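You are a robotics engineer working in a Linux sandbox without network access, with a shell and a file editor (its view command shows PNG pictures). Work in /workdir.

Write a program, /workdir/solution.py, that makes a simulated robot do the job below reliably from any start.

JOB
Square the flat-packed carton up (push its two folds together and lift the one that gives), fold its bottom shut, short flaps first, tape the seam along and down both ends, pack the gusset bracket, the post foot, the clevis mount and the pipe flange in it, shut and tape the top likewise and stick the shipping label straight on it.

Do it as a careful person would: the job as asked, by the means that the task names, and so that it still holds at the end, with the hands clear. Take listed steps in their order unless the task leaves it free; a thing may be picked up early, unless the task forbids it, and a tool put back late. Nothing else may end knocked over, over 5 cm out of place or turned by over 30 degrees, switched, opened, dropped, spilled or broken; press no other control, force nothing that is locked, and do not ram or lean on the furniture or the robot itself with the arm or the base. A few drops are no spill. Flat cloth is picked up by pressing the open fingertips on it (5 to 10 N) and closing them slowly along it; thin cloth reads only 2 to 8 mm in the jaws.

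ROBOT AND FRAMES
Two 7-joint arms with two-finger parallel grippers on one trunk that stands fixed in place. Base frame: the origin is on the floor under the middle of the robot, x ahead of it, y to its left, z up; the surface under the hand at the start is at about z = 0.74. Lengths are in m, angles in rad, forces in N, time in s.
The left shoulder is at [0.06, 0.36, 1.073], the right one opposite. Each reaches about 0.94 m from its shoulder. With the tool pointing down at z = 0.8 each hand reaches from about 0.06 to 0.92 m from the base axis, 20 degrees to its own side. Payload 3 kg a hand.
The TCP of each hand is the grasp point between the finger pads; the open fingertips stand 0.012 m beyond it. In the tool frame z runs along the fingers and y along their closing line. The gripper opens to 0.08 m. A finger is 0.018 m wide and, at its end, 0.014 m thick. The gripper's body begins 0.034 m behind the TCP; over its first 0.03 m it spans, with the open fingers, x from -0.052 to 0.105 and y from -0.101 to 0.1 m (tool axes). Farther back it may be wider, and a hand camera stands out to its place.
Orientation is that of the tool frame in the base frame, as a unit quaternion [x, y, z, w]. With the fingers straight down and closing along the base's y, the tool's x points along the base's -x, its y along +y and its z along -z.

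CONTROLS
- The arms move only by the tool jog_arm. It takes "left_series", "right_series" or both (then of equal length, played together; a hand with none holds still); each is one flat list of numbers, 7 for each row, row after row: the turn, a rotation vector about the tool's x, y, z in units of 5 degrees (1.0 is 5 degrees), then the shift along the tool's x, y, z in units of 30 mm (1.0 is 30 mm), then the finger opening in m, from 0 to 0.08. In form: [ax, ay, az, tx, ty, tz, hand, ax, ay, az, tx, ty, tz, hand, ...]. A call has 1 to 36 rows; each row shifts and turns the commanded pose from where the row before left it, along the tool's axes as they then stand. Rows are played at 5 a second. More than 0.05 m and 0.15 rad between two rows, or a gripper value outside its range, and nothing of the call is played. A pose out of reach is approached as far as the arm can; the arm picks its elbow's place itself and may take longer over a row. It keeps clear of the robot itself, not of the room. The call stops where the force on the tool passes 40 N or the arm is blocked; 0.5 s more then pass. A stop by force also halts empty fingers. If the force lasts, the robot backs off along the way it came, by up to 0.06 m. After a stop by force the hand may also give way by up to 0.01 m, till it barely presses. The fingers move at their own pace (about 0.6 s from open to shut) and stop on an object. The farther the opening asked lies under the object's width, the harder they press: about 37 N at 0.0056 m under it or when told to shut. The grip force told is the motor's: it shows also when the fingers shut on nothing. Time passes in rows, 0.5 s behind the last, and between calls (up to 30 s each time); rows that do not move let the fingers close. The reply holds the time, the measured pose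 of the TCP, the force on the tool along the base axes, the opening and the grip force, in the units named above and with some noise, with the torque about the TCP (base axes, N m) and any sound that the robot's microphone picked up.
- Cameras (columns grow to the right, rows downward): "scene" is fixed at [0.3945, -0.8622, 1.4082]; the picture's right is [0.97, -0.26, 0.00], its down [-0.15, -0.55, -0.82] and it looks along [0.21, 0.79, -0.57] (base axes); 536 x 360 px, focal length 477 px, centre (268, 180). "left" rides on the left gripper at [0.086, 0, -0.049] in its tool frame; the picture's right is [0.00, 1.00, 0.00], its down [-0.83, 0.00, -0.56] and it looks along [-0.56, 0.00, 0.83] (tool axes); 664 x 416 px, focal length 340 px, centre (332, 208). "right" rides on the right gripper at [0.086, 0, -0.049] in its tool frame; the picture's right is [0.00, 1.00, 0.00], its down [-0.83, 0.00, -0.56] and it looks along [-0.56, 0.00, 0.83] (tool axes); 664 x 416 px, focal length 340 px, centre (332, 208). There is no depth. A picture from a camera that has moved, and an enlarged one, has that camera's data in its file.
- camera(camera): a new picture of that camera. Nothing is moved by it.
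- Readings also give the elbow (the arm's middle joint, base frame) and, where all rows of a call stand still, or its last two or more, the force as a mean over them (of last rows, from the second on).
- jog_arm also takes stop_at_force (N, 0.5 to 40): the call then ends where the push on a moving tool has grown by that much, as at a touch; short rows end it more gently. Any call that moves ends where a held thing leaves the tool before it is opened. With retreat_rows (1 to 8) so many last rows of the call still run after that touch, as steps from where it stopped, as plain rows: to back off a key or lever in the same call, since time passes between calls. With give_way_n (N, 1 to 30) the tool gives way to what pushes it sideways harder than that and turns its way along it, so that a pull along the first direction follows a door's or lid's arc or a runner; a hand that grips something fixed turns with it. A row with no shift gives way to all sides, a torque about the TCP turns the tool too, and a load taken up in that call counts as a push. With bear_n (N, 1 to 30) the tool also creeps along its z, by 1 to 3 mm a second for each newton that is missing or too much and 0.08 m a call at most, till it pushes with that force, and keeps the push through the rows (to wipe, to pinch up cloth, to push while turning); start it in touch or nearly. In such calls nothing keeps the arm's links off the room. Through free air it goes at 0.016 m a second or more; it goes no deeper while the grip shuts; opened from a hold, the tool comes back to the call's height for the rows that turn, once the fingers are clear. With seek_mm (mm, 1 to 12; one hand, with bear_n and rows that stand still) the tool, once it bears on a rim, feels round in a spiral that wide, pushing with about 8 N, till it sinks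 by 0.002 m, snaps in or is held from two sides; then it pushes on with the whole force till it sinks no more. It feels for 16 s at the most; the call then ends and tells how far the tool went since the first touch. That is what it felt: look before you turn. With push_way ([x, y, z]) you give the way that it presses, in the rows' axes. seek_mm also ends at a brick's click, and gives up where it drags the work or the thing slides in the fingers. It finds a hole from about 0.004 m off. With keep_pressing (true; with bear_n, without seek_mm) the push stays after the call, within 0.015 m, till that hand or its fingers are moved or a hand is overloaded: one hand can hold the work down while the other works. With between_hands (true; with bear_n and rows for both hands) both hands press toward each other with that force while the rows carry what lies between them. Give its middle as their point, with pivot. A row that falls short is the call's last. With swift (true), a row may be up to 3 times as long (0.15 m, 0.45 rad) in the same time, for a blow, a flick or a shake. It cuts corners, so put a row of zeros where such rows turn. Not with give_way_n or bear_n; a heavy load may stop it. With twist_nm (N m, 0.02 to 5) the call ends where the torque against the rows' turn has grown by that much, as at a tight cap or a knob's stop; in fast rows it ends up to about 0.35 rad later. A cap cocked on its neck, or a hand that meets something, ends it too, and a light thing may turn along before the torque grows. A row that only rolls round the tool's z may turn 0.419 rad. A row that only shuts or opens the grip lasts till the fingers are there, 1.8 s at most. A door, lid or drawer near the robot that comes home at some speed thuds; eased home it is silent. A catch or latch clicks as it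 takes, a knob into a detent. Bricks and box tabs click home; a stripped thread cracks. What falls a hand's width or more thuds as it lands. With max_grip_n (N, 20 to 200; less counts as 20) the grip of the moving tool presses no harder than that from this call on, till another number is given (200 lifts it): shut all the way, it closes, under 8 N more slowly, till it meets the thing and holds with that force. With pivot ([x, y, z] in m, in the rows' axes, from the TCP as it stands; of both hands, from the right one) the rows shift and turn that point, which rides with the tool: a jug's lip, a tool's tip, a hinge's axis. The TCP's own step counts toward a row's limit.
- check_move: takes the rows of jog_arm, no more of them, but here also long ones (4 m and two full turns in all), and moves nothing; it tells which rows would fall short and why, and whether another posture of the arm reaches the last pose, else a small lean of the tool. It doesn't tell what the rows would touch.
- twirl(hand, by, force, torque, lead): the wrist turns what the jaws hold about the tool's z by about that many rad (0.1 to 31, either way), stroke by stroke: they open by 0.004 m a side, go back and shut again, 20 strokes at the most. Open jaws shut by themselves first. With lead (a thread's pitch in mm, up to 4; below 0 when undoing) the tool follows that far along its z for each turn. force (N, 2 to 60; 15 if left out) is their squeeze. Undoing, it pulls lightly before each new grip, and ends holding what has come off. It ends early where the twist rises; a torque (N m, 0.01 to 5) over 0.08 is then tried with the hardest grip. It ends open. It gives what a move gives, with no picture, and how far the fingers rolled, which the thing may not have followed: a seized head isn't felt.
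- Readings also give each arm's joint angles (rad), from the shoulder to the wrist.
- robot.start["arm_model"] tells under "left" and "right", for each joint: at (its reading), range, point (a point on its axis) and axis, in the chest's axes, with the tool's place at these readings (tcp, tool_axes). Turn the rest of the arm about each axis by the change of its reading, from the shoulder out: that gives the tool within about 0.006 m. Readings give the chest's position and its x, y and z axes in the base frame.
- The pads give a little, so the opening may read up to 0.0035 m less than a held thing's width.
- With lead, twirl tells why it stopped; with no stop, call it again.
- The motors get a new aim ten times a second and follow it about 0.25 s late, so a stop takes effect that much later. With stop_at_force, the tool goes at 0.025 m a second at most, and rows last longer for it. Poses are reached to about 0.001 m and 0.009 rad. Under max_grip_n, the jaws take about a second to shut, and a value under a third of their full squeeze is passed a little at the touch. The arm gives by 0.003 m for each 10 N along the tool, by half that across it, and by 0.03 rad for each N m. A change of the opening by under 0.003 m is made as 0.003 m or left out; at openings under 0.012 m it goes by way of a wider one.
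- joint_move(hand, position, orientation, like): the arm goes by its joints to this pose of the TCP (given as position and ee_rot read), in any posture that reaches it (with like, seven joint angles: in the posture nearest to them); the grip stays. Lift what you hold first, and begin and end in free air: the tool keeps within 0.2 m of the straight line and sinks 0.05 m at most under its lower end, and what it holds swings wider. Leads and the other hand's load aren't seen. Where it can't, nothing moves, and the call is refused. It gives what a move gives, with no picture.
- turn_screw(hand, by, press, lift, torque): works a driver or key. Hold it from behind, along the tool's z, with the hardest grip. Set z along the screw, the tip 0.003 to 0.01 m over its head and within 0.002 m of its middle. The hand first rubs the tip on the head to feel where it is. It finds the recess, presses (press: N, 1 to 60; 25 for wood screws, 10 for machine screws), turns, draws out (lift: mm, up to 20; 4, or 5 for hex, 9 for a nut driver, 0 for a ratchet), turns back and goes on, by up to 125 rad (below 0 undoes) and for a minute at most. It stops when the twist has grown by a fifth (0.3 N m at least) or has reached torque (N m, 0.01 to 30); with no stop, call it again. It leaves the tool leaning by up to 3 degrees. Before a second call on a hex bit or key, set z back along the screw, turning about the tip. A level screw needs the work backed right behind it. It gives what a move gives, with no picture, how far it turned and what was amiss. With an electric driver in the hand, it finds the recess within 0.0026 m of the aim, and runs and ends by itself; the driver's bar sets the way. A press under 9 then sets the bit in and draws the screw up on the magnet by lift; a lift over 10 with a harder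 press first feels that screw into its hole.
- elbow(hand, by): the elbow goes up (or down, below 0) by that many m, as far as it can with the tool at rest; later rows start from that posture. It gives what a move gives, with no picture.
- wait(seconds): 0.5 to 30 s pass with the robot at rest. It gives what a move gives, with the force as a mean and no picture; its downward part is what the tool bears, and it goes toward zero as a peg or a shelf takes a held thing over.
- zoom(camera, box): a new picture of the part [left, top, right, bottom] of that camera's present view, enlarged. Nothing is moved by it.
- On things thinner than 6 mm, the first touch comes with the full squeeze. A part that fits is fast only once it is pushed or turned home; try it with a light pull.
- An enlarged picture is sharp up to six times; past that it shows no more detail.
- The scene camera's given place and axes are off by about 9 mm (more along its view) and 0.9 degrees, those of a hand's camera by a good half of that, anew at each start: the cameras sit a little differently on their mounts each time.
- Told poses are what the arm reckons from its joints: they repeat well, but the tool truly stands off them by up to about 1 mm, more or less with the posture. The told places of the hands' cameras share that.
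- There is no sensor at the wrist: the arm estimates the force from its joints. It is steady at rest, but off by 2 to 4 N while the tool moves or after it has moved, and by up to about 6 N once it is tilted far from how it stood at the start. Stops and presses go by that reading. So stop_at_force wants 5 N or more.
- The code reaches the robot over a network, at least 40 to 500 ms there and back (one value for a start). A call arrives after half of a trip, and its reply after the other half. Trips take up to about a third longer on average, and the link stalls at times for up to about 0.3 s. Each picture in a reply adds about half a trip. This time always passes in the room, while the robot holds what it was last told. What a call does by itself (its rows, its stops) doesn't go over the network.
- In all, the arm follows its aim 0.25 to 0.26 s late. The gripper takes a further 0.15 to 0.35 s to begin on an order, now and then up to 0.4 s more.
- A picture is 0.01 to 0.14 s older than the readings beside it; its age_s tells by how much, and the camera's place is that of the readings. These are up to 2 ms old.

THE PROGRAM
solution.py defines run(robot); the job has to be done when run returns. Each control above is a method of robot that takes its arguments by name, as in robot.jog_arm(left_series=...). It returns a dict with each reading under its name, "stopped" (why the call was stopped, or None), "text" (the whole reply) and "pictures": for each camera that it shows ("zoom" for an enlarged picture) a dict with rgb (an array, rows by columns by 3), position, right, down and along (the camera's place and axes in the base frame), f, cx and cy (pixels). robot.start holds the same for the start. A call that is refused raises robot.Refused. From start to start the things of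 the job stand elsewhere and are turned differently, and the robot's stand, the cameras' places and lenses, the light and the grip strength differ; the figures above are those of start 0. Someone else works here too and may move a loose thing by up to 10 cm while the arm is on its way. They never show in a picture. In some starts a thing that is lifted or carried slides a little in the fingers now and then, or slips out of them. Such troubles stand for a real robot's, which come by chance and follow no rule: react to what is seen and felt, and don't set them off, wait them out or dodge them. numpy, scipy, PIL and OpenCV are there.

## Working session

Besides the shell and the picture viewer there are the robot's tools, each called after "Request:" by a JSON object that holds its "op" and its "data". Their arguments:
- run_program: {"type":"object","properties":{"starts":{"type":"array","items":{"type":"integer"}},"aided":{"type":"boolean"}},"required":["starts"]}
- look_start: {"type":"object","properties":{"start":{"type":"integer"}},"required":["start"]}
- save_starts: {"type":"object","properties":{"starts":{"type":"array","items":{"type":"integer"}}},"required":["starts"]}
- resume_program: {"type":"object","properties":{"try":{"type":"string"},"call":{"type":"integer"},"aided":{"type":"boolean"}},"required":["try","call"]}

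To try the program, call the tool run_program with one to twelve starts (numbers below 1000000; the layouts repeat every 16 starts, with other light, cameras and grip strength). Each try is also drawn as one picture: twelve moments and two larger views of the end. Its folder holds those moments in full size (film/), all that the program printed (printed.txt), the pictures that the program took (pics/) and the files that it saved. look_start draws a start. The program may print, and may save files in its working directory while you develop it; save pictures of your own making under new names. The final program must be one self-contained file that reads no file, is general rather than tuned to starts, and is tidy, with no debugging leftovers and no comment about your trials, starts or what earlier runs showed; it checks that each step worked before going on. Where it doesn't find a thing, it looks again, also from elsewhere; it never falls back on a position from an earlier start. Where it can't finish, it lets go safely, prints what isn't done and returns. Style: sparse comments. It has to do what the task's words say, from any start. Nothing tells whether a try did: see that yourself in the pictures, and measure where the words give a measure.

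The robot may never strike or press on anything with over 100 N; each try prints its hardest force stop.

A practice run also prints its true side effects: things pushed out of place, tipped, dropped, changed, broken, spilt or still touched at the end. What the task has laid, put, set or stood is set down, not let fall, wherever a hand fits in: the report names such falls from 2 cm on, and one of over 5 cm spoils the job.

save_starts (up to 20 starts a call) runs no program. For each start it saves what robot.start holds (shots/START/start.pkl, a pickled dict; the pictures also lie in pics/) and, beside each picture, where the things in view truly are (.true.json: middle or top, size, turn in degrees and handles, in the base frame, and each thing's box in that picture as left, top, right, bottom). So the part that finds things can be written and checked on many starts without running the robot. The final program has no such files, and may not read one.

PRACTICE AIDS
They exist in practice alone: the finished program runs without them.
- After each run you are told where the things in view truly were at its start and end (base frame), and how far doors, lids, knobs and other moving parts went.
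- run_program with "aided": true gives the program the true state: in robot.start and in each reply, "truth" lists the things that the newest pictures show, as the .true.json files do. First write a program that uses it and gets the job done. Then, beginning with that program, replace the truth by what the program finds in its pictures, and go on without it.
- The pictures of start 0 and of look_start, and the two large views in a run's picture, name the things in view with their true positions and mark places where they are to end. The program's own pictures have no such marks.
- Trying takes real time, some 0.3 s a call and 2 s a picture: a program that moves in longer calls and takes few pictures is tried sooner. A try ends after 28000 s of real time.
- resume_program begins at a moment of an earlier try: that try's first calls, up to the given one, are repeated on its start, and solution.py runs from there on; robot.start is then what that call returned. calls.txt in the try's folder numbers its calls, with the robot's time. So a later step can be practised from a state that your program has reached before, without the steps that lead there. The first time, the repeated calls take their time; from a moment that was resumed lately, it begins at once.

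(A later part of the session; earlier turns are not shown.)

View /workdir/tmp/a.png

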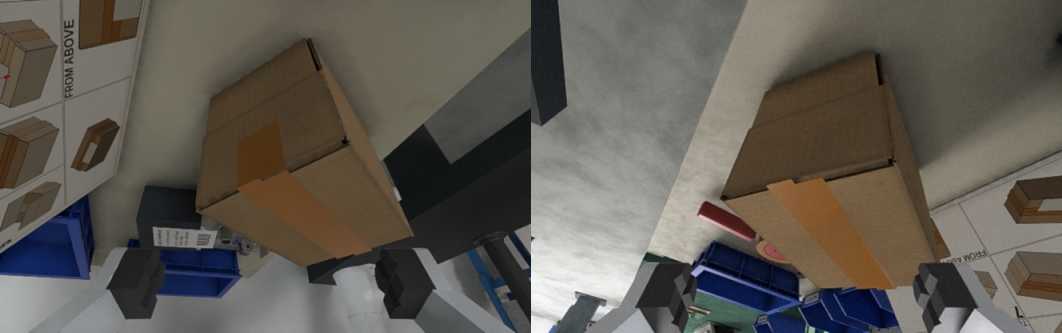

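```bash
cd /workdir && wc -l src/*.py
```

```text
   80 src/10_base.py
  227 src/20_vision.py
  147 src/25_things.py
   68 src/28_box.py
  196 src/30_robot.py
  788 src/40_job.py
 1506 total
```

```bash
cd /workdir && cat src/40_job.py | sed -n 1,330p
```

```text
# ---------------------------------------------------------------- the job

WORK_YAW = -30
SWEEP = np.hypot(LONG + SHORT, 2 * (HALF_WALL + FLAP)) / 2
LEFT_VIEWS = [('left', vec(.42, .14, 1.22), vec(.62, .12, TABLE), 0), ('left', vec(.58, .3, 1.15), vec(.58, .08, TABLE), -90),
              ('left', vec(.4, .3, 1.1), vec(.55, .2, TABLE), -20), ('left', vec(.62, .1, 1.12), vec(.6, .1, TABLE), -60)]
RIGHT_VIEWS = [('right', vec(.42, -.48, 1.22), vec(.62, -.45, TABLE), 0), ('right', vec(.55, -.58, 1.15), vec(.72, -.55, TABLE), 0),
               ('right', vec(.6, -.65, 1.15), vec(.6, -.4, TABLE), 90)]
WORK_VIEW = 'right', vec(.42, -.3, 1.25), vec(.6, -.2, TABLE), 0


def along_fold(lying):
    return vec(cos(lying[2]), sin(lying[2]), 0)


def flat_middle(lying):
    return at_height(lying, TABLE) + along_fold(lying) * (LONG + SHORT) / 2


def apart(first, second):
    return np.hypot(*np.subtract(first[:2], second[:2]))


def slant(yaw):
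    """Fingers pointing 45 degrees down along yaw, one over the other, the camera on the right."""
    return rot(Z, yaw) @ frame((1, 0, -1), -Z)


class Job:
    def __init__(self, robot):
        self.hands = Hands(robot)
        self.edge = self.crates = self.gun = self.gun_rest = self.label = self.lying = self.box = None
        self.work = self.opening_place = self.packing_place = None
        self.parts, self.packed = {}, []

    def attempt(self, action, *arguments, times=3):
        for left in reversed(range(times)):
            try:
                return action(*arguments)
            except Trouble as trouble:
                if not left:
                    raise
                print('Trying again:', trouble)

    def work_on_box(self, action, expected, fault, times=3):
        """Acts and measures the carton, again and again while fault(pictures) names something amiss."""
        def once():
            try:
                action()
            except Trouble as trouble:
                print('Interrupted:', trouble)
            amiss = fault(self.look_at_box(*expected()))
            if amiss:
                raise Trouble(amiss)
        self.attempt(once, times=times)

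    # ------------------------------------------------------------ looking

    def seek(self, what, find, views, pictures=()):
        """What find makes of the pictures, with further views added until it finds something."""
        pictures, views = list(pictures), list(views)
        while True:
            found = find(pictures) if pictures else None
            if found is not None:
                return found
            if not views:
                raise Trouble(f'the {what} is not to be seen')
            self.hands.withdraw(views[0][0])
            pictures.append(self.hands.view(*views.pop(0)))

    def survey(self):
        """Finds everything, and learns the cameras' mounts from the flat carton's outline."""
        hands = self.hands
        hands.go(**{hand: (at_height(hands.aim[hand][0], SAFE),) for hand in HANDS})
        seen = {hand: [hands.view(*views[0])] for hand, views in zip(HANDS, (LEFT_VIEWS, RIGHT_VIEWS))}
        lying = self.seek('carton', lambda pictures: find_flat_carton(pictures, 0), LEFT_VIEWS[1:] + RIGHT_VIEWS[1:],
                          seen['left'] + seen['right'])
        middle = flat_middle(lying)
        for hand, side in SIDE.items():
            seen[hand].append(hands.view(hand, middle + (-.17, .03 * side, .38), middle + .02 * X, 0))
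            seen[hand].append(hands.view(hand, middle + (-.06, .2 * side, .42), middle, -90 * side))
            if hand == 'left':
                left = [seen[hand][0], hands.view(*LEFT_VIEWS[1])]
        pictures = seen['left'] + seen['right']
        self.lying, found = fit(lying_carton, lying, (.02, .02, 5), pictures, Picture.card, (14, 10, 6, 4, 3, 3),
                                list(hands.cameras.values()))
        if found < .7:
            raise Trouble('the flat carton is not clearly seen')
        self.edge = find_edge(pictures)
        self.crates = find_crates(pictures + left) & (MAP[..., 0] > self.edge)
        self.gun = self.seek('tape gun', find_gun, RIGHT_VIEWS[1:], seen['right'][:2])
        self.label = self.seek('label', find_label, LEFT_VIEWS[2:], left)
        self.look_for_parts(LEFT_VIEWS[2:], left)
        self.plan_places()

    def plan_places(self):
        ahead = max(self.edge + .085, .605)
        self.work = vec(ahead, max(-.18, self.gun[1] + .3, ahead - .785), 0)
        self.packing_place = vec(max(self.edge + .085, .495 + .2 * self.edge), self.work[1], 0)
        self.opening_place = vec(max(self.edge - .025, .39), max(-.165, self.gun[1] + .425),
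                                 np.interp(self.edge, (.45, .55), (-40, -50)))
        self.hands.divide = self.work[1]

    def look_for_parts(self, views, pictures=()):
        names = [name for name in PARTS if name not in self.packed]

        def on_table(x, y):
            return (self.edge < x < self.edge + .4 and -.3 < y < .5 and apart((x - .02, y), self.label) > .085
                    and (self.box is None or apart((x, y), self.box.centre) > .1))

        def find(pictures):
            found = find_parts(pictures, names, on_table)
            self.parts = found
            return found if len(found) == len(names) and len(pictures) > 1 else None

        self.seek('whole set of parts', find, views, pictures)

    def side_view(self, hand, target):
        eye, yaw = ((-.1, .3, 1.17), -70) if hand == 'left' else ((.07, -.4, 1.17), 100)
        self.hands.withdraw(hand)
        return self.hands.view(hand, at_height(target, 0) + eye, target, yaw)

    def side_views(self, target):
        self.hands.withdraw()
        self.side_view('right', target)
        return [self.side_view('left', target), self.hands.picture('right')]

    def look_at_lying(self, expected):
        pictures = self.side_views(flat_middle(expected))
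        guess = rough_fit(lying_carton, expected, (.08, .08, 25, 35), pictures, Picture.card)
        self.lying, found = fit(lying_carton, guess, (.02, .02, 5, 10), pictures, Picture.card)
        if found < .6:
            raise Trouble('the lying carton is not clearly seen')

    def look_at_box(self, *expected):
        """Measures the carton, starting from each of the expected states."""
        pictures = self.side_views(at_height(expected[0].centre, expected[0].middle))
        results = []
        for box in expected:
            def shape(*values):
                return Box(box.turns, *values).solids()
            guess = rough_fit(shape, box.values(), (.06, .06, 20, 30 * (box.turns == 0), 70, 70, 70, 70), pictures, Picture.card)
            values, found = fit(shape, guess, (.02, .02, 5, 10, 10, 10, 10, 10), pictures, Picture.card)
            results.append((Box(box.turns, *values), found))
            if found > .85:
                break
        box = best_of(results, .6)
        if box is None:
            raise Trouble('the carton is not clearly seen')
        self.box = box
        self.hands.safe = 1 if box.turns == 2 else SAFE
        return pictures

    def follow_box(self, *pictures):
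        """Corrects the carton's place while a hand is busy."""
        box = self.box

        def moved(*place):
            return Box(box.turns, *place, *box.values()[3:])
        place, found = fit(lambda *place: moved(*place).solids(), box.values()[:3], (.01, .01, 3), pictures, Picture.card)
        if found < .4:
            raise Trouble('the carton is not where it was')
        self.box = moved(*place)

    def heights(self, without, *boxes):
        solids = [solid for name, place in self.parts.items() if name != without
                  for solid in placed(PARTS[name].solids, *place)]
        solids += [solid for box in boxes if box for solid in box.solids()]
        return relief(self.crates, solids + placed(FEEDER, *self.label))

    # ------------------------------------------------------------ handling the parts

    def reaches_down_to(self, pose):
        return all(self.hands.arms['left'].reaches(point, pose[1]) for point in (pose[0], at_height(pose[0], 1)))

    def choose_grip(self, name, place, heights, packing, tight=True):
        """A (turn, tilt, rise, play) for which the hand is clear; with packing, one that suits the part's slot."""
        kind = PARTS[name]
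        period = (kind.period if packing else min(kind.period, 180)) or 30
        yaws = [wrap(place[2] + kind.across + turn + 90) - 90 for turn in range(0, 360, period)]
        yaws.sort(key=lambda yaw: abs(yaw + 100))
        tilts = (kind.tilt, kind.tilt + 8) if packing else (0, 15, -15, 25, -25)
        fits = ((.02, .003), (.009, 0), (.008, -.005))[:3 if tight else 1]
        for (play, margin), rise, yaw, tilt in itertools.product(fits, (0, .003, .006), yaws, tilts):
            grip = yaw - place[2], tilt, rise, play
            pose = kind.grip_pose(place, *grip)
            if headroom(heights, pose, margin) > .001 and self.reaches_down_to(pose):
                return grip
        return None

    def take_part(self, name, grip):
        hands, kind = self.hands, PARTS[name]
        pose = kind.grip_pose(self.parts[name], *grip)
        hands.withdraw('left')
        hands.swing('left', at_height(pose[0], 1), pose[1])
        for height in (.11, .03):
            hands.go(left=[shifted(pose, height * Z, pose[2])] * 3)
            place, found = refit(kind.solids, self.parts[name], [hands.picture('left')], Picture.metal,
                                 (16, 10, 6, 4, 3), kind.period > 0)
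            if found < .25 or apart(place, self.parts[name]) > .012:
                raise Trouble(f'the {name} is not where it was')
            self.parts[name] = place
            pose = kind.grip_pose(place, *grip)
        hands.go(left=pose, step=.01, feel=10)
        hands.grip(left=0)
        if not hands.holds('left', kind.width) or hands.pose('left')[0][2] > pose[0][2] + .005:
            hands.grip(left=pose[2])
            raise Trouble(f'the {name} is not gripped')

    def carry(self, name, yaws, tilt, goal, height, lean=np.eye(3)):
        """Lifts the held part and takes it over the goal, turning between the two yaws."""
        hands = self.hands
        start = at_height(hands.aim['left'][0], height)
        hands.go(left=(start,), step=.025)
        way = [(start + (at_height(goal, height) - start) * share, down(np.interp(share, (0, 1), yaws)) @ rot(Y, tilt))
               for share in (.25, .5, .75, 1)]
        hands.go(left=way[:2] + [(point, lean @ axes) for point, axes in way[2:]], step=.03)
        if not hands.holds('left', PARTS[name].width):
            raise Trouble(f'the {name} has left the fingers')

    def handle(self, action, name):
        """Runs action(name); after a failure the part is put down, if still held, and looked for afresh."""
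        hands = self.hands

        def once():
            if name not in self.parts:
                self.look_for_parts(LEFT_VIEWS)
            try:
                action(name)
            except Trouble:
                if hands.aim['left'][2] == 0 and hands.holds('left', PARTS[name].width):
                    self.set_down(name, self.parts[name])
                hands.grip(left=PARTS[name].width + .02)
                self.parts.pop(name, None)
                raise
        self.attempt(once, times=5)

    def set_down(self, name, place):
        hands, kind = self.hands, PARTS[name]
        point, start = placed([kind.grip], *place)[0], hands.aim['left'][0]
        if apart(point, start) > .02:
            hands.go(left=[(at_height(start, .95),), (at_height(point, .95),)], step=.03)
        hands.go(left=(at_height(hands.aim['left'][0], point[2] + .02),), step=.02)
        hands.go(left=(hands.aim['left'][0] - .022 * Z,), step=.004, feel=6)
        hands.grip(left=kind.width + .02)
        self.leave_part(.1)

    def leave_part(self, rise):
        hands = self.hands
        hands.go(left=(hands.aim['left'][0] + rise * Z,), step=.025)
        hands.swing('left', at_height(hands.aim['left'][0], hands.safe), hands.aim['left'][1])

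    def open_boxes(self):
        """Wherever the carton may stand while it is packed."""
        return [self.box] if self.box else [Box(2, *self.packing_place[:2] + (ahead, .02), WORK_YAW, 90, -69, -69, -69, -69)
                                            for ahead in (-.02, 0, .015)]

    def in_the_way(self, name, place, heights, tight=True):
        if self.box is None:
            middles = flat_middle(self.opening_place), (flat_middle(self.opening_place) + flat_middle(self.lying)) / 2
            if apart(place, middles[0]) < SWEEP + .05 or apart(place, middles[1]) < SWEEP + .01 or apart(place, self.work) < .24:
                return True
        return self.choose_grip(name, place, heights, True, tight) is None

    def park(self, name):
        """Sets a part down on the nearest free spot from which it can be packed."""
        kind, place = PARTS[name], self.parts[name]
        now, later = self.heights(name, self.box), self.heights(name, *self.open_boxes())
        grip = self.choose_grip(name, place, now, False)
        if grip is None and self.box:
            grip = self.choose_grip(name, place, self.heights(name, self.box.having(-125, *SIDES)), False)
        if grip is None:
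            raise Trouble(f'there is no room to grip the {name}')
        free = cv2.distanceTransform((later <= TABLE).astype('u1'), cv2.DIST_L2, 3) * CELL > kind.radius + .004
        spots = block(np.arange(self.edge + .045, self.edge + .3, .01), np.arange(0, .4, .015), [0])
        spots = sorted(spots[free[cell(spots)]], key=lambda spot: apart(spot, place))
        yaw = place[2] + grip[0]
        for spot, turned in itertools.product(spots, sorted(range(-180, 1, 45), key=lambda other: abs(other - yaw))):
            goal = vec(*spot[:2], turned - grip[0] if kind.period else 0)
            pose = kind.grip_pose(goal, turned - goal[2], *grip[1:3], .02)
            if headroom(now, pose) > .002 and not self.in_the_way(name, goal, later, False) and self.reaches_down_to(pose):
                break
        else:
            raise Trouble(f'there is no free spot for the {name}')
        self.take_part(name, grip)
        way = np.linspace(at_height(place, 0), spot, 20)[:, None] + cylinder(0, 0, .05, [0])
        self.carry(name, (yaw, turned), grip[1], pose[0], pose[0][2] + now[cell(way)].max() - TABLE + .02)
        self.set_down(name, goal)
        self.parts[name] = goal

    def make_room(self):
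        def clear(name):
            if self.in_the_way(name, self.parts[name], self.heights(name, *self.open_boxes())):
                self.park(name)
        for name in sorted(PARTS, key=lambda name: -self.parts[name][1]):
            self.handle(clear, name)

    # ------------------------------------------------------------ squaring up

    def slide_flat(self):
        """Draws the flat carton under the fingertips to where both its folds are free."""
        hands, goal = self.hands, self.opening_place
        start, end = at_height(flat_middle(self.lying), TABLE + .027), at_height(flat_middle(goal), TABLE + .027)
        yaw = self.lying[2] + 90
        hands.withdraw()
        hands.above(right=(start, down(yaw), .08))
        hands.go(right=(start + .02 * Z,))
        hands.go(right=(start,), step=.008)
        hands.go(right=[(start,)] * 4, bear=10)
        start = hands.aim['right'][0]
        end[2] = start[2]
        hands.go(right=[(start + (end - start) * .7,), (end, down(goal[2] + 90))], step=.012, turn=4, bear=10)
        hands.go(right=(hands.aim['right'][0] + .03 * Z,), step=.01)
        self.look_at_lying(vec(*goal, 2))

    def unfold(self):
        """Pushes the folds together and lifts the right one, past square, as the card springs back."""
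        hands, turn = self.hands, rot(Z, self.lying[2] + 90)
        fold = at_height(self.lying, TABLE)

        def poses(corner, squeeze=.012, lift=0.):
            tilt = np.clip(corner - 42, 11, 33)
            left = vec(0, -squeeze / 2, max(.004, .0015 + .018 * sin(tilt)) + lift)
            right = vec(0, .001 + squeeze / 2 - LONG - SHORT * cos(corner), .0093 + SHORT * sin(corner) + lift)
            return (by_tip(fold + turn @ left, turn @ rot(X, -tilt) @ down(-90), vec(-.009, 0, .012), .05),
                    by_tip(fold + turn @ right, turn @ rot(X, 18) @ down(-90), vec(.009, 0, .012), .05))

        def go(step, *way):
```

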